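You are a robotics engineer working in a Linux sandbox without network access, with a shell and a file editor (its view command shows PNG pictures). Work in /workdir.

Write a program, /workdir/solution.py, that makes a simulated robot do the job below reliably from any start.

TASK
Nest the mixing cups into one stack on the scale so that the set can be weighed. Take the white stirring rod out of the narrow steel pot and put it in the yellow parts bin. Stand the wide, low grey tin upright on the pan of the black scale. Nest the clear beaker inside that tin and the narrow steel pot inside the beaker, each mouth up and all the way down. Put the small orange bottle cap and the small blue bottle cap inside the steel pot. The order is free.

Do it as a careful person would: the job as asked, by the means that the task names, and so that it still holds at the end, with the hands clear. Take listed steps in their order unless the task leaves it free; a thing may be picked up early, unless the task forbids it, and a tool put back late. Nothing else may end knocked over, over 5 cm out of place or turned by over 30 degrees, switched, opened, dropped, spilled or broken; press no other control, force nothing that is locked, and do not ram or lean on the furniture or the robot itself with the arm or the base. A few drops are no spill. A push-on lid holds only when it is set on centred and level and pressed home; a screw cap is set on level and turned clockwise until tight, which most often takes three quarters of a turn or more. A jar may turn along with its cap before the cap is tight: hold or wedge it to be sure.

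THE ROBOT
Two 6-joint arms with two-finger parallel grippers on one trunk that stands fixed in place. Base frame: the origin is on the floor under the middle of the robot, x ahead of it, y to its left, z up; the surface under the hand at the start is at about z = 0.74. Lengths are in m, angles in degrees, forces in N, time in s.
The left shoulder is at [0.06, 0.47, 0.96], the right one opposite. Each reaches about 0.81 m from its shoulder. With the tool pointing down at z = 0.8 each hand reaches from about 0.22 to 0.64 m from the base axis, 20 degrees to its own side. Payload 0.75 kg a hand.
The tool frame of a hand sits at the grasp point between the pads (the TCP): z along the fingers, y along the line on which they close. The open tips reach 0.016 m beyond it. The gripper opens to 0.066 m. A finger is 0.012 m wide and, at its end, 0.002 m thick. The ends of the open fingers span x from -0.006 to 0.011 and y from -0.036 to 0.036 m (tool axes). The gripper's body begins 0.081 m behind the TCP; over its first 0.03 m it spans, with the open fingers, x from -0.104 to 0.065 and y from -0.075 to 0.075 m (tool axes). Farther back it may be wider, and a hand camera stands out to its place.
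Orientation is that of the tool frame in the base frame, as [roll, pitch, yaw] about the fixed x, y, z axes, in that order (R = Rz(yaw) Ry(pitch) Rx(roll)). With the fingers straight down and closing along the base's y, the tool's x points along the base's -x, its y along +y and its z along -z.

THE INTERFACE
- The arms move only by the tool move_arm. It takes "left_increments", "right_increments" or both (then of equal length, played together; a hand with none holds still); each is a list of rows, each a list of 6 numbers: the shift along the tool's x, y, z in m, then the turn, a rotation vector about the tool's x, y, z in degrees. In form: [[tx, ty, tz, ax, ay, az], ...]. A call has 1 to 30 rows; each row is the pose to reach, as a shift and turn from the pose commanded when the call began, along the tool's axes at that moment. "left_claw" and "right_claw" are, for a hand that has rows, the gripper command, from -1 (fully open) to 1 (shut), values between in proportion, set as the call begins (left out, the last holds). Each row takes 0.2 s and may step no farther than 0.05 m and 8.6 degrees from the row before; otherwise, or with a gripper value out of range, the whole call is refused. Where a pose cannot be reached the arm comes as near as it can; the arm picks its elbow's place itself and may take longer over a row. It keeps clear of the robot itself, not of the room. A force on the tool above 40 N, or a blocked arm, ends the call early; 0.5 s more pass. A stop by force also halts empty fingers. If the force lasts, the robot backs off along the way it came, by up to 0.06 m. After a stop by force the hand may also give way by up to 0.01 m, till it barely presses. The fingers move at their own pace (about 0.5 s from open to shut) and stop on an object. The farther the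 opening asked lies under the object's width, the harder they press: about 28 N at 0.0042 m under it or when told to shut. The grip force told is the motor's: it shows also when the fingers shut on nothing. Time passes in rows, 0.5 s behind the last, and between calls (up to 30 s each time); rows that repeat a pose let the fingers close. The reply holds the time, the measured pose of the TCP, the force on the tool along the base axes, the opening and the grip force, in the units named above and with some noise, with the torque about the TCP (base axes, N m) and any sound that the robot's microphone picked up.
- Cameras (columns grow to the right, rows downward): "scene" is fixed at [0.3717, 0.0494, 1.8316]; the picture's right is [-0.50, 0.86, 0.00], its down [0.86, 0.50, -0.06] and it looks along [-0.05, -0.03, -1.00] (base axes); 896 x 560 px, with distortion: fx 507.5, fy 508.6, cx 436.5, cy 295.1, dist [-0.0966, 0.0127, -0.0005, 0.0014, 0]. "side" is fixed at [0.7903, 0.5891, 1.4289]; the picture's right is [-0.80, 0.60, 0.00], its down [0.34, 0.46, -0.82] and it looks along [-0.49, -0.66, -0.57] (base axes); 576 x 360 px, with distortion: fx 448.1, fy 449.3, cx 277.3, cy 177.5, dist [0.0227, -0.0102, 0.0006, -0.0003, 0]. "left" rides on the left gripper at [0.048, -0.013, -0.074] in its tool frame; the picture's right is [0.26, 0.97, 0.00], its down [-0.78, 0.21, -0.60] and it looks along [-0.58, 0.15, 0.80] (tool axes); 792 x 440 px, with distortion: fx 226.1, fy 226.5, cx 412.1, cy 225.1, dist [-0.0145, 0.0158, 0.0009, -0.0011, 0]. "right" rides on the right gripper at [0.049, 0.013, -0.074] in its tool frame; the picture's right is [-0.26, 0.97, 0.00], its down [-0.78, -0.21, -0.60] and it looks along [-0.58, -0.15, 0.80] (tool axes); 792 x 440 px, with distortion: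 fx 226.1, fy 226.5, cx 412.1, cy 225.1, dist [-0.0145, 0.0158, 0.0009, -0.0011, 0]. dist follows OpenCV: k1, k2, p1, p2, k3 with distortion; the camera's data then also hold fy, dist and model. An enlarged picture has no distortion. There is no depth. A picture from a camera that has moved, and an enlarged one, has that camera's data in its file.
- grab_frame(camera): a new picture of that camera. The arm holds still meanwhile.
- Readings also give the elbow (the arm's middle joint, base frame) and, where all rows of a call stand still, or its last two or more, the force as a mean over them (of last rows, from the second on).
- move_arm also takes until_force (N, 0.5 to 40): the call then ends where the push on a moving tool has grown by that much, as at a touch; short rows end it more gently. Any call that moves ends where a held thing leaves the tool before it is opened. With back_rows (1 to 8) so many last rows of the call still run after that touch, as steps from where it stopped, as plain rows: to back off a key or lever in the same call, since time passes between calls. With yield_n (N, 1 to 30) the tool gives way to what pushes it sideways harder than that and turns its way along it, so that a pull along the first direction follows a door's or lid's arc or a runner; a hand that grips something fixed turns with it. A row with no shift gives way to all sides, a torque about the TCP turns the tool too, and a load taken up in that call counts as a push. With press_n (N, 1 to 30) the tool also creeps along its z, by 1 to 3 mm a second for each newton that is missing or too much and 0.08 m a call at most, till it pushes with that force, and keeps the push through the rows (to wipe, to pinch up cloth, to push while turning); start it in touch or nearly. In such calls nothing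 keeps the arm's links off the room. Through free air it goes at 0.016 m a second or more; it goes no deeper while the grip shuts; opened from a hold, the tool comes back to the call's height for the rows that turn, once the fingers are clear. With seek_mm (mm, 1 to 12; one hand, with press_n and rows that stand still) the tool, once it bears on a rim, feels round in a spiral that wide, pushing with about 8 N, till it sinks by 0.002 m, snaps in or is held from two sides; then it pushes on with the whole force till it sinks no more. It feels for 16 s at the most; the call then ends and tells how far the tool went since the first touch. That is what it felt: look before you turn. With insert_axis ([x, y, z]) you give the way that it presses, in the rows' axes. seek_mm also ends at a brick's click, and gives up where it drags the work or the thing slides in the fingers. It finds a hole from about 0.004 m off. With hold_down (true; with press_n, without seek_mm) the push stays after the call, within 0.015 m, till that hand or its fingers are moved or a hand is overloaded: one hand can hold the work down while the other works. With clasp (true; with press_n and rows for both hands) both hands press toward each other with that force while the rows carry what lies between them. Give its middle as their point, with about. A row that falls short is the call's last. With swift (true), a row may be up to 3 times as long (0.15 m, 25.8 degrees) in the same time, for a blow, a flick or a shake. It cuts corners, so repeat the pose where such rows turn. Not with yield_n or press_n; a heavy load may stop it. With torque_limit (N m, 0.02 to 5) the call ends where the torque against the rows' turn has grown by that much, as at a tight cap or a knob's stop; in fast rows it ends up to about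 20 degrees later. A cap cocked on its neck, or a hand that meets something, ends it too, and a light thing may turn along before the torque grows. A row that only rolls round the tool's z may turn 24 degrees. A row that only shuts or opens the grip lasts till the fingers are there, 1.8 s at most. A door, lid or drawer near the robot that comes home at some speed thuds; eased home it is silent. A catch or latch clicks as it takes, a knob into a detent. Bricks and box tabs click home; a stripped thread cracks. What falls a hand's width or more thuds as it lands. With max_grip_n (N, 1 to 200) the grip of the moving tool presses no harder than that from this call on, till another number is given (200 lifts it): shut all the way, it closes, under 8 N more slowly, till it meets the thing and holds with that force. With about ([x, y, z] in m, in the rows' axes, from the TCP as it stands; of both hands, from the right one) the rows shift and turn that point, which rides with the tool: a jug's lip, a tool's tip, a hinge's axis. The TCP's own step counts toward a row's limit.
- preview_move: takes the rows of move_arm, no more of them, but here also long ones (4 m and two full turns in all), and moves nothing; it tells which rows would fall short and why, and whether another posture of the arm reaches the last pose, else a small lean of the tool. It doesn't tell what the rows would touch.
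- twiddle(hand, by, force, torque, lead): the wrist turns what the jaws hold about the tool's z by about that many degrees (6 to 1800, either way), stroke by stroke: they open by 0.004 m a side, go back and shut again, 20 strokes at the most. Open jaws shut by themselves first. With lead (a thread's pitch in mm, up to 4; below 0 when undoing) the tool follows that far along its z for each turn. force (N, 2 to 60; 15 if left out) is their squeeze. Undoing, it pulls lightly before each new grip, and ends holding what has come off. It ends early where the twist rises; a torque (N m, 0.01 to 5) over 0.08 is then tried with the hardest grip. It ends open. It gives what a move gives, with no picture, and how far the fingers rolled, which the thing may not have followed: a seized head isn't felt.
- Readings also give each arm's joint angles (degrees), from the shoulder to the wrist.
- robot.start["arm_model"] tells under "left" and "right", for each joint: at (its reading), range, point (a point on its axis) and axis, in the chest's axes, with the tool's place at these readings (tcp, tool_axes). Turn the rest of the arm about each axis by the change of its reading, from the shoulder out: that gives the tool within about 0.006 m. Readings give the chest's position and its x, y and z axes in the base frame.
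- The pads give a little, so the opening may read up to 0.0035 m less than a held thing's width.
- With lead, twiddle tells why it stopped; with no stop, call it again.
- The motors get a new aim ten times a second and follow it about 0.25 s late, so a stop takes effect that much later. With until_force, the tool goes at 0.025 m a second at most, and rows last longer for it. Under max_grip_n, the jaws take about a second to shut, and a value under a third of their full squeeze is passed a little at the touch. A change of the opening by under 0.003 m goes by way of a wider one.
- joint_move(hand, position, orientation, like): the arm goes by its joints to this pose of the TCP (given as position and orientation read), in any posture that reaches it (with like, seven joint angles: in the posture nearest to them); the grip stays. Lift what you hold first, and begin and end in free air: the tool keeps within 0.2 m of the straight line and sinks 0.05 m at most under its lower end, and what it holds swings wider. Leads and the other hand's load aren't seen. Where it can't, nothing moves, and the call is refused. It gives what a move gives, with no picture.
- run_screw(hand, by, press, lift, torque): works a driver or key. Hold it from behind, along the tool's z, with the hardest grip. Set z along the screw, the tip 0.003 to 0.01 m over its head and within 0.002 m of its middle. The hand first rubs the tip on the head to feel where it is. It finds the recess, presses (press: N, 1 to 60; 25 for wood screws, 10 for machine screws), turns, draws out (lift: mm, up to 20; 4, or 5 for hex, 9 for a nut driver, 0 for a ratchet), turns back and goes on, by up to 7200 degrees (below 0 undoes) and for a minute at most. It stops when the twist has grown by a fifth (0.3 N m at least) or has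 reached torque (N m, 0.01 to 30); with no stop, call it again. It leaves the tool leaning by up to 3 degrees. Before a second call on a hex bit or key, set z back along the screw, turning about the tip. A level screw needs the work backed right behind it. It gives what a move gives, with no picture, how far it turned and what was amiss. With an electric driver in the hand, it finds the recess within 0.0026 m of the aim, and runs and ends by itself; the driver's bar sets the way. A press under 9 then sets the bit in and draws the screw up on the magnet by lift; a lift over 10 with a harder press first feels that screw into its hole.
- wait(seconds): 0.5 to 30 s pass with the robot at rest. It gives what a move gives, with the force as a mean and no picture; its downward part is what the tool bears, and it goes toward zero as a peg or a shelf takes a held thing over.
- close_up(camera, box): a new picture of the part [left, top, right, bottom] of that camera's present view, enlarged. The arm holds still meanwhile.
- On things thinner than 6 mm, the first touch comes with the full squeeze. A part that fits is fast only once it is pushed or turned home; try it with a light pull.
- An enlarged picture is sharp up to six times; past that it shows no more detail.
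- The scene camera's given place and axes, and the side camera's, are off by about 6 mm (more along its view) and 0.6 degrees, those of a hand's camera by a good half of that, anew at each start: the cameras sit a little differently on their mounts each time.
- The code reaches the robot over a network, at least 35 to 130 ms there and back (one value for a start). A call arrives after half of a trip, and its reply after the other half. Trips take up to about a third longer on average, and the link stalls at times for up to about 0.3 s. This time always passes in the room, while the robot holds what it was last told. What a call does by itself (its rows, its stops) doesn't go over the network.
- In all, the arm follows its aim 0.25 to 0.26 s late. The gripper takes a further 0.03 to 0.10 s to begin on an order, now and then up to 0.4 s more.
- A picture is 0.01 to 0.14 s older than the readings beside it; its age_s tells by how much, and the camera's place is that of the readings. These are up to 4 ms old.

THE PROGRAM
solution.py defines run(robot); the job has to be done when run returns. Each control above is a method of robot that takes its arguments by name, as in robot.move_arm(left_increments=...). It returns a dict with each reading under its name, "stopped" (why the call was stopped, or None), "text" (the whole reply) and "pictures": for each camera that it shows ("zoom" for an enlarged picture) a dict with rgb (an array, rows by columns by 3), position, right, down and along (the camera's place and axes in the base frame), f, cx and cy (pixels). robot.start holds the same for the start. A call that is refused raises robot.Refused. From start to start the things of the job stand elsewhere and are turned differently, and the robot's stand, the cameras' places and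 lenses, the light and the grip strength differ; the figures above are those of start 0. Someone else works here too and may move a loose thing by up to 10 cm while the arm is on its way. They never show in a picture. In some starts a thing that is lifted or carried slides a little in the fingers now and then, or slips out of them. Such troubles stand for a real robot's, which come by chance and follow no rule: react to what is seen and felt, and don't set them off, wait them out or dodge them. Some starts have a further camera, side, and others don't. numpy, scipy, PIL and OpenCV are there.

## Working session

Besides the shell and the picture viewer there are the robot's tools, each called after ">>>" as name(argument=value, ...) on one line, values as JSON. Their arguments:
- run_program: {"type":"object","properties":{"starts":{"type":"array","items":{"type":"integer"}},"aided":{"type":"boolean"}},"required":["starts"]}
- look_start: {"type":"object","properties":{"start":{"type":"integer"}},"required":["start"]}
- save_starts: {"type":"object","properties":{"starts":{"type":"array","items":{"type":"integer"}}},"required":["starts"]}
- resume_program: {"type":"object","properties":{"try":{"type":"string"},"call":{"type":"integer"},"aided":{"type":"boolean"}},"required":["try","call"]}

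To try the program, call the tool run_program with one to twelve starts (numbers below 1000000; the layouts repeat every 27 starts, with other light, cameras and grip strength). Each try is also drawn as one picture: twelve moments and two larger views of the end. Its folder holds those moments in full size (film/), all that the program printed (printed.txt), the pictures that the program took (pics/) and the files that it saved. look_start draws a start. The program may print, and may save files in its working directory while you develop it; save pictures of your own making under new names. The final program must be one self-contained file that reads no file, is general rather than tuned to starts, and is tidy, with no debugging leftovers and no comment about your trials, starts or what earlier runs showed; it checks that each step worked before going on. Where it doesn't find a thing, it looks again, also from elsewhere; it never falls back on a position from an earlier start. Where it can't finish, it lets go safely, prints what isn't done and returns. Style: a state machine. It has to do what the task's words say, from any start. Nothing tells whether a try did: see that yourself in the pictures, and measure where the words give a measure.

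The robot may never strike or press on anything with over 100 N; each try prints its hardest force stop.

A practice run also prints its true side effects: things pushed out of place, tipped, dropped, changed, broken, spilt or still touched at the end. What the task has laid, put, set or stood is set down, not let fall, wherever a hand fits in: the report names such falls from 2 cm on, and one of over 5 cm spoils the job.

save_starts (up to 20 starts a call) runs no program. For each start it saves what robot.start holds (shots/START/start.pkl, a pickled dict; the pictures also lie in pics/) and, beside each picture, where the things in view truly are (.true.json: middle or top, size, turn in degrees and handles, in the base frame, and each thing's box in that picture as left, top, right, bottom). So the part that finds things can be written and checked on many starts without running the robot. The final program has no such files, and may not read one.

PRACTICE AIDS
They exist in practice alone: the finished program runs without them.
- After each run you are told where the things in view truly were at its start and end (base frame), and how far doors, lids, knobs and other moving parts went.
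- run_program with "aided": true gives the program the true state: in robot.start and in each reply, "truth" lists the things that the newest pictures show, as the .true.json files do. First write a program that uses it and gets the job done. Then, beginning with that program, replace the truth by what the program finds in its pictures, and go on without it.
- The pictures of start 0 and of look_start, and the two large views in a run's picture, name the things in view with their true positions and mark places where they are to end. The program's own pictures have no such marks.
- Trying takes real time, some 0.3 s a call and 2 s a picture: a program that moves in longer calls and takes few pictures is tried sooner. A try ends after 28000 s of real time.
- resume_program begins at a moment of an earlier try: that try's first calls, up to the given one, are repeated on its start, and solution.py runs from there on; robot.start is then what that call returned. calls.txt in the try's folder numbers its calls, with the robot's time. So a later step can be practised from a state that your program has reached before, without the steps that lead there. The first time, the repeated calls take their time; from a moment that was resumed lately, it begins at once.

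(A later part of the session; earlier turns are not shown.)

```bash
cd /workdir && cat kin.py
```

```text
from vis import *
class Chain:
    """Kinematics of one arm, from the robot's own description of it."""

    def __init__(self, model, chest):
        used = [i for i, (low, high) in enumerate(model["range"]) if high > low]
        self.used = used
        self.rest = np.radians(model["at"])[used]
        self.limits = np.radians(model["range"])[used]
        self.points = np.array(model["point"])[used] + chest
        self.axes = unit(np.array(model["axis"])[used])
        self.tcp = np.array(model["tcp"]) + chest
        u, _, v = np.linalg.svd(np.array(model["tool_axes"]).T)
        self.tool = u @ v
        self.shoulder = self.points[1]

    def forward(self, joints):
        """The TCP's place and axes, the Jacobian there and the joints' places."""
        rotation, shift, points, axes = np.eye(3), np.zeros(3), [], []
        for point, axis, spin in zip(self.points, self.axes, turn(self.axes * (joints - self.rest)[:, None])):
            points.append(rotation @ point + shift)
            axes.append(rotation @ axis)
            shift = shift + rotation @ (point - spin @ point)
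            rotation = rotation @ spin
        place = rotation @ self.tcp + shift
        return place, rotation @ self.tool, np.c_[np.cross(axes, place - np.array(points)), axes].T, np.array(points)

    def outward(self, joints):
        """The level direction in which the arm reaches."""
        return turn(self.axes[0] * (joints[0] - self.rest[0])) @ unit(np.cross(self.axes[1], UP))

    def inverse(self, place, axes, joints):
        """Joint angles for a pose, from a guess nearby, and what is left of the way.

        A straight wrist leaves the forearm's roll open; it is then kept small.
        """
        unroll = np.diag([0, 0, 0, 3e-5, 0, 0])
        for _ in range(60):
            at, turned, jacobian, _ = self.forward(joints)
            miss = np.r_[place - at, 0.2 * rotvec_of(axes @ turned.T)]
            jacobian[3:] *= 0.2
            step = np.linalg.solve(jacobian.T @ jacobian + unroll + 3e-5 * np.eye(6), jacobian.T @ miss - unroll @ joints)
            if np.abs(step).max() < 2e-5:
                break
            joints = np.clip(joints + step * min(1, 0.4 / np.abs(step).max()), *self.limits.T)
        return joints, float(np.linalg.norm(miss))


TIP = np.array([0.0025, 0.0, 0.016])
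FULL_OPENING = 0.066
STRETCH = 0.578
# The gripper's rail, motor and camera: their x and y spans and how far behind the fingertips they begin.
BODY = [((-0.036, 0.036), (-0.075, 0.075), 0.097), ((-0.104, -0.03), (-0.028, 0.028), 0.097),
        ((0.035, 0.066), (-0.03, 0.03), 0.082)]


def pointing(heading, tilt, roll=0.0):
    """Tool axes: fingers down, swung out by `tilt` degrees toward `heading`, then rolled about themselves."""
    return (about_up(heading) @ turn([0, -math.radians(tilt), 0]) @ np.diag([-1.0, 1, -1])
            @ about_up(math.radians(roll)))


class Blocked(Exception):
    """A move was stopped or fell short."""


class Hand:
    """One arm with its camera. Places are those of the point between the fingertips, in the scene's frame."""

    def __init__(self, link, name):
        self.link, self.name = link, name
        start = link.robot.start
        self.chain = Chain(start["arm_model"][name], np.array(start["chest position"]))
        self.mount = self.read_axes.T @ View(start["pictures"][name]).axes
        self.eye_to_tip = np.array([-0.0455, 0.0125 if name == "left" else -0.0125, 0.092])
        self.bias, self.skew = np.zeros(3), np.eye(3)
        self.drift, self.way = np.zeros(6), np.zeros(6)
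        self.aim = self.joints() + self.softness(self.joints())[0]
        self.goal = self.tip, self.read_axes

    def value(self, key):
        return self.link.reading[f"{self.name}_{key}"]

    @property
    def read_axes(self):
        return Rotation.from_euler("xyz", self.value("orientation"), degrees=True).as_matrix()

    @property
    def axes(self):
        return self.read_axes @ self.skew

    @property
    def tip(self):
        return np.array(self.value("position")) + self.read_axes @ TIP + self.bias

    @property
    def opening(self):
        return self.value("width")

    def joints(self):
        """The joints' angles, made finer with the reading of the tool's pose."""
        joints = np.radians(self.value("joint angles"))[self.chain.used]
        return self.chain.inverse(np.array(self.value("position")), self.read_axes, joints)[0]

    def hulls(self):
        """Convex pieces that together cover the arm and its gripper."""
        _, _, _, points = self.chain.forward(self.joints())
        bones = [points[1], points[2], points[4], self.tip - self.bias - 0.11 * self.read_axes[:, 2]]
        cube = box_corners(*[(-0.04, 0.04)] * 3) + self.bias
        parts = [box_corners(xs, ys, (-back, -back - 0.045)) for xs, ys, back in BODY] + finger_hulls(self.opening)
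        return ([np.vstack([a + cube, b + cube]) for a, b in zip(bones, bones[1:])]
                + [self.tip + part @ self.read_axes.T for part in parts])

    def stretch(self, place, axes):
        """How far the wrist is from the shoulder at a pose."""
        return np.linalg.norm(place - self.bias - axes @ (TIP + [0, 0, 0.2]) - self.chain.shoulder)

    def heading(self, place):
        away = np.asarray(place) - self.bias - self.chain.shoulder
        return math.atan2(away[1], away[0])

    def posture(self, place, tilt, roll=0.0):
        """Tool axes that lie in the arm's own plane."""
        return pointing(self.heading(place), tilt, roll)

    def solve(self, place, axes, guess):
        return self.chain.inverse(place - self.bias - axes @ TIP, axes, guess)

    def path(self, place, joints, stops, pace):
        """Joint angles row by row along straight lines through the stops; the tool turns along with the arm."""
        axes, rows = self.goal[1], []
        axes = about_up(self.heading(place) - self.heading(self.goal[0])) @ axes
        for end, end_axes in stops:
            first, last = about_up(-self.heading(place)) @ axes, about_up(-self.heading(end)) @ end_axes
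            spin = rotvec_of(last @ first.T)
            total = np.degrees(np.linalg.norm(spin) + abs(self.heading(end) - self.heading(place)))
            count = max(1, math.ceil(max(np.linalg.norm(end - place) / pace, total / 6)))
            for part in np.arange(1, count + 1) / count:
                at = place + part * (end - place)
                joints, miss = self.solve(at, about_up(self.heading(at)) @ turn(part * spin) @ first, joints)
                if miss > 0.006:
                    raise Blocked(f"the {self.name} arm does not reach {np.round(at, 3)}")
                rows.append(joints)
            place, axes = end, end_axes
        return rows

    def softness(self, joints):
        """How far each joint sags under the arm's weight, and how far its friction holds it back."""
        at, _, _, points = self.chain.forward(joints)
        elbow, wrist, tcp = (np.array([points[2], points[4], at]) - self.chain.shoulder) @ self.chain.outward(joints)
        load = 0.4 * elbow + 0.8 * wrist + 0.6 * tcp
        return (np.radians([0, -2.0 * load, 0, 0, -2.5 * (tcp - wrist), 0]),
                np.radians([0.12, 0.33 + load, 0.4, 0, 0.2, 0]))

    def follow(self, stops, pace=0.03, touching=False, **options):
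        """Move through the stops, leading each joint by its sag and its friction. Tells why it stopped, if it did."""
        before, aims, aim = self.joints(), [], self.aim
        start = self.goal[0] if touching else self.tip
        last = self.solve(*self.goal, before)[0] if touching else before
        for joints in self.path(start, last, stops, pace):
            sag, play = self.softness(joints)
            going = np.abs(joints - last) > math.radians(0.04)
            self.way = np.where(going, np.sign(joints - last), self.way)
            aim = np.where(going | (play == 0), joints + sag + self.drift + self.way * play, aim)
            last = np.where(going, joints, last)
            aims.append(aim)
        self.goal = stops[-1]
        stopped = None
        while aims and not stopped:
            stopped = self.send(aims, options)
        now = self.joints()
        if stopped or np.linalg.norm(self.tip - self.goal[0]) > 0.035:
            self.goal, self.aim, self.way, self.drift = (self.tip, self.read_axes), now, np.zeros(6), np.zeros(6)
            return stopped or "fell short"
        if not touching:
            sag, play = self.softness(now)
            lead = self.aim - now - sag
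            went = (now - before) * self.way > math.radians(0.12)
            self.drift = np.where(went, lead - self.way * play, np.clip(self.drift, lead - play, lead + play)) * (play > 0)
        return None

    def send(self, aims, options):
        """Play as many aims as one call takes, and remove them from the list."""
        place, axes, _, _ = self.chain.forward(self.aim)
        rows, last = [], np.zeros(6)
        while aims and len(rows) < 26:
            self.aim = aims.pop(0)
            at, turned, _, _ = self.chain.forward(self.aim)
            row = np.r_[axes.T @ (at - place), np.degrees(rotvec_of(axes.T @ turned))]
            count = math.ceil(max(np.linalg.norm((row - last)[:3]) / 0.048, np.linalg.norm((row - last)[3:]) / 8.3, 0.1))
            rows += [(last + (row - last) * (k + 1) / count).tolist() for k in range(count)]
            last = row
        rows += rows[-1:] * min(2, 30 - len(rows))
        return self.link.call("move_arm", **{f"{self.name}_increments": rows}, **options)["stopped"]

    def travel(self, stops, pace):
        stopped = self.follow(stops, pace)
        if stopped:
            raise Blocked(f"the {self.name} arm stopped: {stopped}")

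    def move(self, place, axes=None, pace=0.03, within=None, rounds=4):
        """Go to a pose; with `within`, correct until the reading is that near."""
        place, axes = np.array(place, float), self.goal[1] if axes is None else axes
        for _ in range(rounds):
            self.travel([(place, axes)], pace)
            if within is None or np.linalg.norm(self.tip - place) < within:
                break

    def sink(self, depth):
        """Go straight down, gently and yielding to what is in the way. Tells how far the hand stayed behind."""
        stopped = self.follow([(self.goal[0] - depth * UP, self.goal[1])], 0.005, touching=True)
        if stopped:
            raise Blocked(f"the {self.name} arm stopped: {stopped}")
        return self.tip[2] - self.goal[0][2]

    def grip(self, opening, **options):
        claw = float(np.clip(1 - 2 * opening / FULL_OPENING, -1, 1))
        self.link.call("move_arm", **{f"{self.name}_increments": [[0.0] * 6] * 2, f"{self.name}_claw": claw}, **options)

    def aim_camera(self, view):
        view.axes = self.axes @ self.mount
        view.place = self.tip - self.axes @ self.eye_to_tip
        return view

    def look(self, points=None, masked=True):
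        """A picture from the hand's camera, enlarged to some points of space if they are given."""
        lens = self.aim_camera(self.link.lens[self.name])
        view = self.aim_camera(self.link.picture(self.name, None if points is None else lens.project(points)))
        for hull in finger_hulls(self.opening) if masked else ():
            view.hide(self.tip + hull @ self.axes.T)
        return view

    def calibrate(self):
        """Measure where the open fingers are in the hand's own camera."""
        around = np.array([[x, y, z] for x, z in ((0.015, 0.005), (-0.03, -0.03)) for y in (-0.045, 0.045)])
        view = self.look(self.tip + around @ self.axes.T, masked=False)
        found = locate(view, finger_wire(self.opening), Pose(self.tip, self.axes), [0.012] * 3)
        if found.support > 0.35:
            self.eye_to_tip = self.axes.T @ (found.centre - view.place)

    def anchor(self, view, found, known):
        """Correct the hand's place and lean so that a thing is seen at its known pose."""
        level, centre = swing(found.axis, known.axis), known.centre
        shift = centre - self.tip - level @ (found.centre - self.tip)
        self.skew = self.read_axes.T @ level @ self.axes
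        self.rebase(self.bias + shift)
        self.aim_camera(view)

    def rebase(self, bias):
        self.goal, self.bias = (self.goal[0] + bias - self.bias, self.goal[1]), bias


class Link:
    """The robot, with its latest reading."""

    def __init__(self, robot):
        self.robot, self.reading = robot, robot.start
        self.lens = {name: View(picture) for name, picture in robot.start["pictures"].items()}

    def call(self, name, **arguments):
        reply = getattr(self.robot, name)(**arguments)
        if "left_position" in reply:
            self.reading = reply
        return reply

    def picture(self, camera, pixels=None):
        """A new picture, enlarged to the box around some pixels if they are given."""
        if pixels is None:
            return View(self.call("grab_frame", camera=camera)["pictures"][camera])
        size = np.array([self.lens[camera].width, self.lens[camera].height])
        low, high = np.clip(pixels.min(0), 0, size - 60), np.clip(pixels.max(0), 60, size)
        box = [int(v) for v in (*low, *np.maximum(high, low + 60))]
        return View(self.call("close_up", camera=camera, box=box)["pictures"]["zoom"])
```

```bash
cd /workdir && cat vis.py; cat dev.py; cat ld.py; cat mont.py
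```

```text
import math
import cv2
import numpy as np
from scipy.spatial.transform import Rotation

UP = np.array([0.0, 0.0, 1.0])


def unit(v):
    v = np.asarray(v, float)
    return v / np.maximum(np.linalg.norm(v, axis=-1, keepdims=True), 1e-12)


def turn(rotvec):
    return Rotation.from_rotvec(rotvec).as_matrix()


def rotvec_of(matrix):
    return Rotation.from_matrix(matrix).as_rotvec()


def about_up(angle):
    return turn(angle * UP)


def swing(a, b):
    """The least rotation that takes direction a to direction b."""
    a, b = unit(a), unit(b)
    cross = np.cross(a, b)
    return turn(unit(cross) * math.atan2(np.linalg.norm(cross), a @ b))


def angle_between(a, b):
    return math.degrees(math.acos(np.clip(unit(a) @ unit(b), -1, 1)))


class View:
    """A picture with its camera model and a mask of what is hidden in it."""

    def __init__(self, picture):
        self.rgb = np.ascontiguousarray(picture["rgb"])
        self.height, self.width = self.rgb.shape[:2]
        self.place = np.array(picture["position"], float)
        u, _, v = np.linalg.svd(np.array([picture[k] for k in ("right", "down", "along")], float).T)
        self.axes = u @ v
        self.focal = np.array([picture["f"], picture.get("fy", picture["f"])], float)
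        self.centre = np.array([picture["cx"], picture["cy"]], float)
        self.dist = np.array(picture.get("dist", [0.0] * 5), float)
        self.hidden = np.zeros((self.height, self.width), np.uint8)
        self._cache = {}

    def depth(self, points):
        return (np.asarray(points) - self.place) @ self.axes[:, 2]

    def project(self, points):
        local = (np.asarray(points) - self.place) @ self.axes
        xy = local[..., :2] / np.maximum(local[..., 2:], 1e-3)
        if self.dist.any():
            xy = np.clip(xy, -2.2, 2.2)
            k1, k2, p1, p2, k3 = self.dist
            x, y = xy[..., 0], xy[..., 1]
            r2 = x * x + y * y
            gain = 1 + r2 * (k1 + r2 * (k2 + r2 * k3))
            xy = np.stack([x * gain + 2 * p1 * x * y + p2 * (r2 + 2 * x * x),
                           y * gain + 2 * p2 * x * y + p1 * (r2 + 2 * y * y)], -1)
        return xy * self.focal + self.centre

    def ray(self, pixels):
        pixels = np.asarray(pixels, float)
        matrix = np.array([[self.focal[0], 0, self.centre[0]], [0, self.focal[1], self.centre[1]], [0, 0, 1]])
        xy = cv2.undistortPointsIter(pixels.reshape(-1, 1, 2), matrix, self.dist, None, None, (3, 30, 1e-8))
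        xy = xy.reshape(pixels.shape)
        return np.concatenate([xy, np.ones_like(xy[..., :1])], -1) @ self.axes.T

    def on_level(self, pixels, z):
        ray = self.ray(pixels)
        return self.place + ray * ((z - self.place[2]) / ray[..., 2:])

    def pixel_size(self, point):
        return self.depth(point) / self.focal[0]

    def sample(self, image, pixels):
        pixels = np.asarray(pixels, np.float32)
        flat = pixels.reshape(-1, pixels.shape[-2], 2)
        out = cv2.remap(image, flat, None, cv2.INTER_LINEAR, borderMode=cv2.BORDER_REPLICATE)
        return out.reshape(pixels.shape[:-1] + image.shape[2:])

    def shows(self, pixels):
        u, v = np.rint(pixels[..., 0]).astype(int), np.rint(pixels[..., 1]).astype(int)
        inside = (u >= 2) & (v >= 2) & (u < self.width - 2) & (v < self.height - 2)
        return inside & (self.hidden[np.clip(v, 0, self.height - 1), np.clip(u, 0, self.width - 1)] == 0)

    def hide(self, points, margin=3):
        """Mask the convex outline of some points of space."""
        hull = cv2.convexHull(np.clip(self.project(points), -9000, 9000).astype(np.int32))
        cv2.fillConvexPoly(self.hidden, hull, 1)
        cv2.polylines(self.hidden, [hull], True, 1, 2 * margin + 1)

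    def tone(self, mix):
        """The picture as one channel, in units of its grain."""
        if mix not in self._cache:
            tone = cv2.GaussianBlur(np.sqrt(self.rgb.astype(np.float32) + 6) @ np.float32(mix), (0, 0), 0.7)
            slope = cv2.Sobel(cv2.blur(tone, (1, 7)), -1, 1, 0) / 8
            grain = np.median(np.abs(slope - cv2.blur(slope, (7, 1)))) * 1.5
            self._cache[mix] = tone / max(grain, 0.012)
        return self._cache[mix]

    def edge_maps(self, mix, shrink):
        """For eight directions, how clear an edge lies near each pixel of the picture made smaller."""
        if (mix, shrink) not in self._cache:
            tone = cv2.resize(self.tone(mix), None, fx=1 / shrink, fy=1 / shrink, interpolation=cv2.INTER_AREA)
            gx, gy = (cv2.Sobel(tone, -1, *order) / 8 for order in ((1, 0), (0, 1)))
            x, y = np.meshgrid(np.arange(-5, 6), np.arange(-5, 6))
            maps = []
            for angle in np.arange(8) * np.pi / 8:
                c, s = math.cos(angle), math.sin(angle)
                kernel = np.exp(-(x * c + y * s) ** 2 / 0.4 - (y * c - x * s) ** 2 / 12).astype(np.float32)
                across = np.abs(cv2.filter2D(c * gx + s * gy, -1, kernel / kernel.sum()))
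                along = cv2.filter2D(np.abs(c * gy - s * gx), -1, kernel / kernel.sum())
                edge = np.maximum(across - 0.8 * along, 0)
                maps.append(cv2.GaussianBlur(cv2.dilate(clarity(edge), np.ones((2, 2))), (0, 0), 0.7))
            self._cache[mix, shrink] = np.array(maps)
        return self._cache[mix, shrink]


def clarity(slope):
    """From 0 for grain to 1 for a strong edge."""
    return np.clip(np.log(np.maximum(slope, 1.5) / 1.5) / math.log(12), 0, 1) ** 0.7


class Pose:
    """Where a shape was found, and how well the picture bears that out."""

    def __init__(self, centre, axes=None):
        self.centre = np.array(centre, float)
        self.axes = np.eye(3) if axes is None else axes
        self.score = self.support = self.seen = 0.0

    @property
    def axis(self):
        return self.axes[:, 2]

    def points(self, local):
        return self.centre + np.asarray(local) @ self.axes.T


def arc(radius, z, first, last, count, weight=1.0):
    angles = first + (last - first) * (np.arange(count) + 0.5) / count
    c, s, zero = np.cos(angles), np.sin(angles), np.zeros(count)
    return np.c_[radius * c, radius * s, zero + z, -s, c, zero, zero + weight]


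def segment(a, b, count, weight=1.0):
    a, b = np.array(a, float), np.array(b, float)
    steps = (np.arange(count)[:, None] + 0.5) / count
    return np.c_[a + steps * (b - a), np.tile(unit(b - a), (count, 1)), np.full(count, weight)]


GREY = (1 / 3, 1 / 3, 1 / 3)


class Cylinder:
    """A round thing; its origin is the middle of its top."""

    def __init__(self, rings, radii, height, body_weight, mix=GREY):
        self.rings, self.radii, self.height, self.body_weight, self.mix = rings, radii, height, body_weight, mix
        self.radius = self.size = radii[0]
        hoop = arc(1, 0, 0, 2 * np.pi, 24)[:, :3]
        self.corners = np.vstack([hoop * rings[0][0], hoop * radii[1] - height * UP])

    def edges(self, eye):
        parts = [arc(radius, z, 0, 2 * np.pi, 60) for radius, z in self.rings]
        top, foot = self.radii
        off, level = math.hypot(eye[0], eye[1]), top + (top - foot) * eye[2] / self.height
        if off > level * 1.1 and self.body_weight:
            facing, half = math.atan2(eye[1], eye[0]), math.acos(level / off)
            parts.append(arc(foot, -self.height, facing - half, facing + half, int(4 + 20 * half), self.body_weight))
            count = int(np.clip(25 * self.height * (off - level) / (abs(eye[2]) + self.height) / top, 1, 14))
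            for side in (facing - half, facing + half):
                out = np.array([math.cos(side), math.sin(side), 0])
                parts.append(segment(top * out - 0.003 * UP, foot * out - (self.height - 0.003) * UP,
                                     count, self.body_weight))
        return np.vstack(parts)


class Wire:
    """A thing given by a fixed set of edges."""

    def __init__(self, parts, size, mix=GREY):
        self.parts, self.size, self.mix = np.vstack(parts), size, mix
        self.corners = self.parts[:, :3]

    def edges(self, eye):
        return self.parts


class Block:
    """A convex thing given by its corners; its edges are its silhouette."""

    def __init__(self, corners, size, mix=GREY):
        self.corners, self.size, self.mix = np.array(corners, float), size, mix

    def edges(self, eye):
        local = (self.corners - eye) @ swing(UP, self.corners.mean(0) - eye)
        ring = self.corners[cv2.convexHull(np.float32(local[:, :2] / local[:, 2:]), returnPoints=False)[:, 0]]
        return np.vstack([segment(a, b, 1 + int(10 * np.linalg.norm(b - a) / self.size))
                          for a, b in zip(ring, np.roll(ring, 1, 0))])


class Pair:
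    """A round thing with a second one nested in it, at a known offset."""

    def __init__(self, outer, inner, offset):
        self.outer, self.inner, self.offset = outer, inner, offset
        self.size, self.mix = outer.size, outer.mix
        self.corners = np.vstack([outer.corners, inner.corners + offset])

    def edges(self, eye):
        rim = np.vstack([arc(radius, z, 0, 2 * np.pi, 60) for radius, z in self.inner.rings])
        return np.vstack([self.outer.edges(eye), rim + np.r_[self.offset, 0, 0, 0, 0]])


def box_corners(xs, ys, zs):
    return np.array([[x, y, z] for x in xs for y in ys for z in zs], float)


def outline(view, shape, pose):
    """A shape's edge samples: points in space, pixels, normals in the picture, weights."""
    edges = shape.edges(pose.axes.T @ (view.place - pose.centre))
    points = pose.centre + edges[:, :3] @ pose.axes.T
    pixels = view.project(points)
    tangent = unit(view.project(points + 1e-4 * edges[:, 3:6] @ pose.axes.T) - pixels)
    return points, pixels, np.c_[tangent[:, 1], -tangent[:, 0]], edges[:, 6]


def edge_jacobian(view, pose, points, pixels, normals):
    """How far each edge sample moves across its edge for a shift and a turn of the shape."""
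    slope = np.stack([((view.project(points + 1e-4 * step) - pixels) * normals).sum(1) / 1e-4 for step in np.eye(3)], 1)
    return np.c_[slope, np.cross(points - pose.centre, slope)]


def moved(pose, twist):
    return Pose(pose.centre + twist[:3], turn(twist[3:]) @ pose.axes)


def sweep(view, shape, pose, twists, shrink):
    """Coarse score of a shape at each of many small displacements from a pose."""
    points, _, normals, weights = outline(view, shape, pose)
    maps = view.edge_maps(shape.mix, shrink)
    bins = np.rint(np.arctan2(normals[:, 1], normals[:, 0]) * 8 / np.pi).astype(int) % 8
    scores = []
    for chunk in np.array_split(twists, 1 + len(twists) // 1000):
        pixels = view.project(pose.centre + chunk[:, None, :3] + (points - pose.centre) @ turn(-chunk[:, 3:]))
        u, v = (np.clip((pixels[..., k] + 0.5) / shrink + 0.5, 0, maps.shape[2 - k] - 1).astype(int) for k in (0, 1))
        scores.append(np.where(view.shows(pixels), maps[bins, v, u], UNSEEN) @ weights / weights.sum())
    return np.concatenate(scores)


UNSEEN = 0.25


def best_apart(places, scores, count, gap):
    """Indices of the best places that lie at least `gap` apart."""
    chosen, scores = [], scores.copy()
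    while len(chosen) < count and scores.max() > -1:
        chosen.append(int(scores.argmax()))
        scores[np.linalg.norm(places - places[chosen[-1]], axis=1) < gap] = -2
    return chosen


def edge_profiles(view, mix, pixels, normals, span):
    """Edge clarity along each normal, kept at its peaks only, with their exact offsets."""
    offsets = np.arange(-math.ceil(span) - 1.5, math.ceil(span) + 2, 0.5)
    tangents = np.c_[-normals[:, 1], normals[:, 0]]
    line = pixels[:, None] + offsets[:, None] * normals[:, None]
    tone = sum(view.sample(view.tone(mix), line + k * tangents[:, None]) for k in (-3, -1.5, 0, 1.5, 3)) / 5
    slope = np.abs(tone[:, 3:] - tone[:, :-3]) / 1.5
    before, here, after = slope[:, :-2], slope[:, 1:-1], slope[:, 2:]
    peak = (here > before) & (here >= after)
    exact = (offsets[3:] + offsets[:-3])[1:-1] / 2 + 0.25 * (after - before) / np.maximum(2 * here - before - after, 1e-6)
    return np.where(peak, clarity(here), 0), np.where(peak, exact, 0)


def refine(view, shape, start, prior, spread, widths):
    """Pull a shape onto the picture's edges. `spread` is the doubt about `prior`: three shifts, three turns."""
    pose = Pose(start.centre, start.axes)
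    stiffness = np.diag(1 / np.maximum(spread, 1e-7) ** 2)
    for index, width in enumerate(widths):
        points, pixels, normals, weights = outline(view, shape, pose)
        visible = weights * view.shows(pixels)
        away = np.r_[pose.centre - prior.centre, rotvec_of(pose.axes @ prior.axes.T)]
        clear, offsets = edge_profiles(view, shape.mix, pixels, normals, 2.5 * width)
        match = clear * np.exp(-0.5 * (offsets / width) ** 2)
        pick = np.arange(len(match)), match.argmax(1)
        if index < len(widths) - 1:
            trust = visible * match[pick] / (width * width + 1.0)
            jacobian = edge_jacobian(view, pose, points, pixels, normals)
            pose = moved(pose, np.linalg.solve(jacobian.T @ (jacobian * trust[:, None]) + stiffness,
                                               jacobian.T @ (trust * offsets[pick]) - stiffness @ away))
    pose.seen = visible.sum() / weights.sum()
    pose.support = float(match[pick] @ visible / max(visible.sum(), 1e-6))
    pose.score = pose.support * pose.seen + UNSEEN * (1 - pose.seen) - 0.004 * away @ stiffness @ away
    return pose


def locate(view, shape, prior, shift, lean=0.0, yaw=0.0):
    """Find a shape within `shift` (x, y, z) of a prior pose, leaning or turned by up to some degrees."""
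    random = np.random.default_rng(0)
    limits = np.maximum(np.r_[shift, np.radians([lean, lean, yaw])], 1e-7)
    spread = 0.7 * limits
    points, pixels, normals, weights = outline(view, shape, prior)
    jacobian = edge_jacobian(view, prior, points, pixels, normals)
    metric = jacobian.T @ (jacobian * weights[:, None]) / weights.sum()
    shrink = 2 ** int(np.clip(round(math.log2(max(shape.size / view.pixel_size(prior.centre), 1) / 22)), 0, 3))
    twists = random.uniform(-1, 1, (5000, 6)) * limits
    for level in (shrink, shrink, max(shrink // 2, 1)):
        scores = sweep(view, shape, prior, twists, level) - 0.004 * ((twists / spread) ** 2).sum(1)
        root = np.linalg.cholesky(metric / level ** 2 + np.diag(4 / spread ** 2))
        parents = twists[best_apart(twists @ root, scores, 30, 0.9)]
        children = 0.45 * random.standard_normal((60, len(parents), 6)) @ np.linalg.inv(root)
        twists = np.vstack([parents, (parents + children).reshape(-1, 6)])
    fine = max(1.0, level / 1.6)
    found = [refine(view, shape, moved(prior, twist), prior, spread, fine * np.array([2, 1.6, 1.3, 1.3, 1, 1, 1]))
             for twist in parents[:12]]
    return refine(view, shape, max(found, key=lambda pose: pose.score), prior, spread, [1.4 * fine] * 3 + [fine] * 4)


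def finger_point(opening, side, x, y, back):
    return [x, side * (opening / 2 + y), -back]


def finger_wire(opening):
    """The outline of both finger blades, from the middle between their tips."""
    parts = []
    for side in (-1, 1):
        ends = [finger_point(opening, side, *p) for p in (
            (0.0038, 0, 0), (-0.0038, 0, 0), (-0.0055, 0.0002, 0.002), (-0.0224, 0.0048, 0.05),
            (0.0052, 0.0032, 0.002), (0.011, 0.015, 0.03))]
        parts += [segment(*ends[0:2], 10), segment(*ends[2:4], 20), segment(*ends[4:6], 20)]
    return Wire(parts, 0.02)


def finger_hulls(opening):
    """Convex pieces that together cover both fingers."""
    blade = [(x, y, back) for back, xs, ys in ((0, (-0.005, 0.005), (0, 0.0025)),
                                               (0.05, (-0.0226, 0.0155), (0.0048, 0.024)))
             for x in xs for y in ys]
    root = [(x, y, back) for back, xs, ys in ((0.05, (-0.0226, 0.018), (0.0048, 0.024)),
                                              (0.058, (-0.026, 0.027), (0.0055, 0.027)),
                                              (0.07, (-0.031, 0.027), (0.0065, 0.027)),
                                              (0.085, (-0.024, 0.018), (0.0065, 0.027)))
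            for x in xs for y in ys]
    return [np.array([finger_point(opening, side, *p) for p in piece]) for side in (-1, 1) for piece in (blade, root)]
# ---- development hooks (not part of the final program)
import pickle, time, traceback, sys as _sys
np.set_printoptions(suppress=True, precision=1, linewidth=220)
_log = open('log.txt', 'w'); _D = dict(n=0, job=None, truth={}, pic=0, calls=0)
def note(*a): print(*a, file=_log, flush=True)
_names = {id(v): k for k, v in SHAPES.items()}
_call0 = Link.call
def _call(self, name, **a):
    r = _call0(self, name, **a); _D['calls'] += 1
    if r.get('pictures'): _D['pic'] = _D['calls']
    for t in r.get('truth') or []:
        _D['truth'][t['name'] + ('' if t['name'] != 'lid' else str([x for x in r['truth'] if x['name'] == 'lid'].index(t)))] = dict(t, call=_D['calls'])
    if name == 'move_arm':
        t = r['text']
        if r['stopped'] or 'short' in t or 'sound' in t or 'heard' in t:
            note('  !! #%d' % _D['calls'], r['stopped'], '|', ' '.join(x for x in t.split('\n') if not x.startswith(('left_', 'right_', 'chest', 't:')))[:300])
    return r
Link.call = _call
_locate0 = locate
def locate(view, shape, prior, shift, lean=0.0, yaw=0.0):
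    f = _locate0(view, shape, prior, shift, lean, yaw); _D['n'] += 1
    who = _sys._getframe(1).f_code.co_name; nm = _names.get(id(shape), type(shape).__name__)
    note('   L%03d #%d %s %s off %s lean %s sup %.2f seen %.2f' % (_D['n'], _D['pic'], who, nm, (f.centre - prior.centre) * 1000, np.degrees((f.axis - prior.axis)[:2]), f.support, f.seen))
    im = (255 * (view.rgb / 255.) ** .75).astype(np.uint8)
    cv2.drawContours(im, cv2.findContours(view.hidden, cv2.RETR_LIST, cv2.CHAIN_APPROX_NONE)[0], -1, (0, 120, 255), 1)
    u = outline(view, shape, f)[1]
    for q in u[view.shows(u)]: cv2.circle(im, tuple((q * 16).round().astype(int)), 20, (255, 0, 0), -1, cv2.LINE_AA, 4)
    cv2.imwrite('L%03d.jpg' % _D['n'], im[..., ::-1])
    d = {k: x for k, x in view.__dict__.items() if k not in ('_cache', 'rgb', 'hidden')}
    pickle.dump(dict(view=d, rgb=cv2.imencode('.png', view.rgb)[1], hidden=cv2.imencode('.png', view.hidden)[1], name=nm, who=who, offset=getattr(shape, 'offset', None),
                     prior=(prior.centre, prior.axes), found=(f.centre, f.axes), args=(shift, lean, yaw)), open('L%03d.pkl' % _D['n'], 'wb'))
    return f
_TR = {'tin': 'scrap tin', 'beaker': 'lab beaker', 'pot': 'stirrer pot', 'rod': 'stirring rod', 'scale': 'bench scale pan', 'bin': 'repair kit bin'}
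def _true(n):
    t = _D['truth'].get(_TR.get(n))
    if not t: return None
    c = np.array(t.get('centre') or t['top'], float)
    if n == 'beaker': a = math.radians(t['yaw']); c[:2] += .002 * np.array([math.cos(a), math.sin(a)])
    return c, t.get('tilt'), t.get('foot_top_z')
_sink0 = Hand.sink
def _sink(self, depth):
    j = _D['job']; t = j.transfer; s = ''
    if t and j.load and t.host and _true(t.name) and _true(t.host):
        _call(j.link, 'grab_frame', camera=self.name)
        p = j.held_pose(); a, b = _true(t.name), _true(t.host)
        s = 'EST mid %s TRUE mid %s tilt %s z %s' % ((p.centre - p.axis * HEIGHT[t.name] / 2 - j.bench.at[t.host].centre)[:2] * 1000, (a[0] - b[0])[:2] * 1000, a[1], a[2]) + ' EST foot z %.4f' % (p.centre[2] - HEIGHT[t.name])
    before = self.tip; lag = _sink0(self, depth)
    note('   sink #%d %.1f lag %.1f side %s F %s w %.4f' % (_D['calls'], depth * 1000, lag * 1000, (self.tip - before)[:2] * 1000, self.value('ft_force'), self.opening), s)
    return lag
Hand.sink = _sink
def _wrap(name):
    f = getattr(Job, name)
    def g(self):
        _D['job'] = self; h = self.hand
        note('%s #%d t=%.0f' % (name.upper(), _D['calls'], self.link.reading['t']), *(('w %.4f' % h.opening, 'tip', h.tip * 1000, 'bias', h.bias * 1000, 'skew', np.degrees(rotvec_of(h.skew))) if self.transfer else ()))
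        try: r = f(self)
        except Exception as e:
            note('  XX', type(e).__name__, e)
            if not isinstance(e, (Setback, Blocked)): note(traceback.format_exc())
            raise
        if name == 'survey': note('  AT', ' '.join('%s %s' % (k, np.round(p.centre * 1000)) for k, p in self.bench.at.items()), 'missing', self.bench.missing())
        if name == 'plan' and self.transfer:
            t = self.transfer; note('  ==>', t.key, 'host', t.host, 'tilt %.0f cost %.1f' % (t.tilt, t.cost()), getattr(t, 'target', 0) * 1000)
        if name in ('grasp', 'align'): note('  load', self.load.centre * 1000, 'lean', np.degrees(self.held_pose().axis[:2]), 'w', h.opening)
        return r
    setattr(Job, name, g)
for _s in State:
    if _s is not State.FINISH: _wrap(_s.name.lower())
from things import *
import pickle
np.set_printoptions(suppress=True,precision=1,linewidth=200)
def load(f):
    d=pickle.load(open(f,'rb')); v=View.__new__(View); v.__dict__.update(d['view']); v.rgb=cv2.imdecode(d['rgb'],-1); v.hidden=cv2.imdecode(d['hidden'],-1); v._cache={}
    sh=Pair(SHAPES['tin'],SHAPES['beaker'],d['offset']) if d['name']=='Pair' else SHAPES.get(d['name'])
    return v,sh,Pose(*d['prior']),Pose(*d['found']),d
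import sys,cv2,numpy as np
out=sys.argv[1]; cols=int(sys.argv[2]); sc=float(sys.argv[3]); fs=sys.argv[4:]
ims=[cv2.imread(f) for f in fs]
ims=[cv2.resize(i,None,fx=sc,fy=sc,interpolation=cv2.INTER_AREA if sc<1 else cv2.INTER_CUBIC) for i in ims]
h=max(i.shape[0] for i in ims); w=max(i.shape[1] for i in ims)
rows=(len(ims)+cols-1)//cols
M=np.zeros((rows*h,cols*w,3),np.uint8)
for k,(i,f) in enumerate(zip(ims,fs)):
    cv2.putText(i,f[-32:],(4,14),0,0.45,(0,255,255),1)
    M[k//cols*h:k//cols*h+i.shape[0],k%cols*w:k%cols*w+i.shape[1]]=i
cv2.imwrite(out,M)
```

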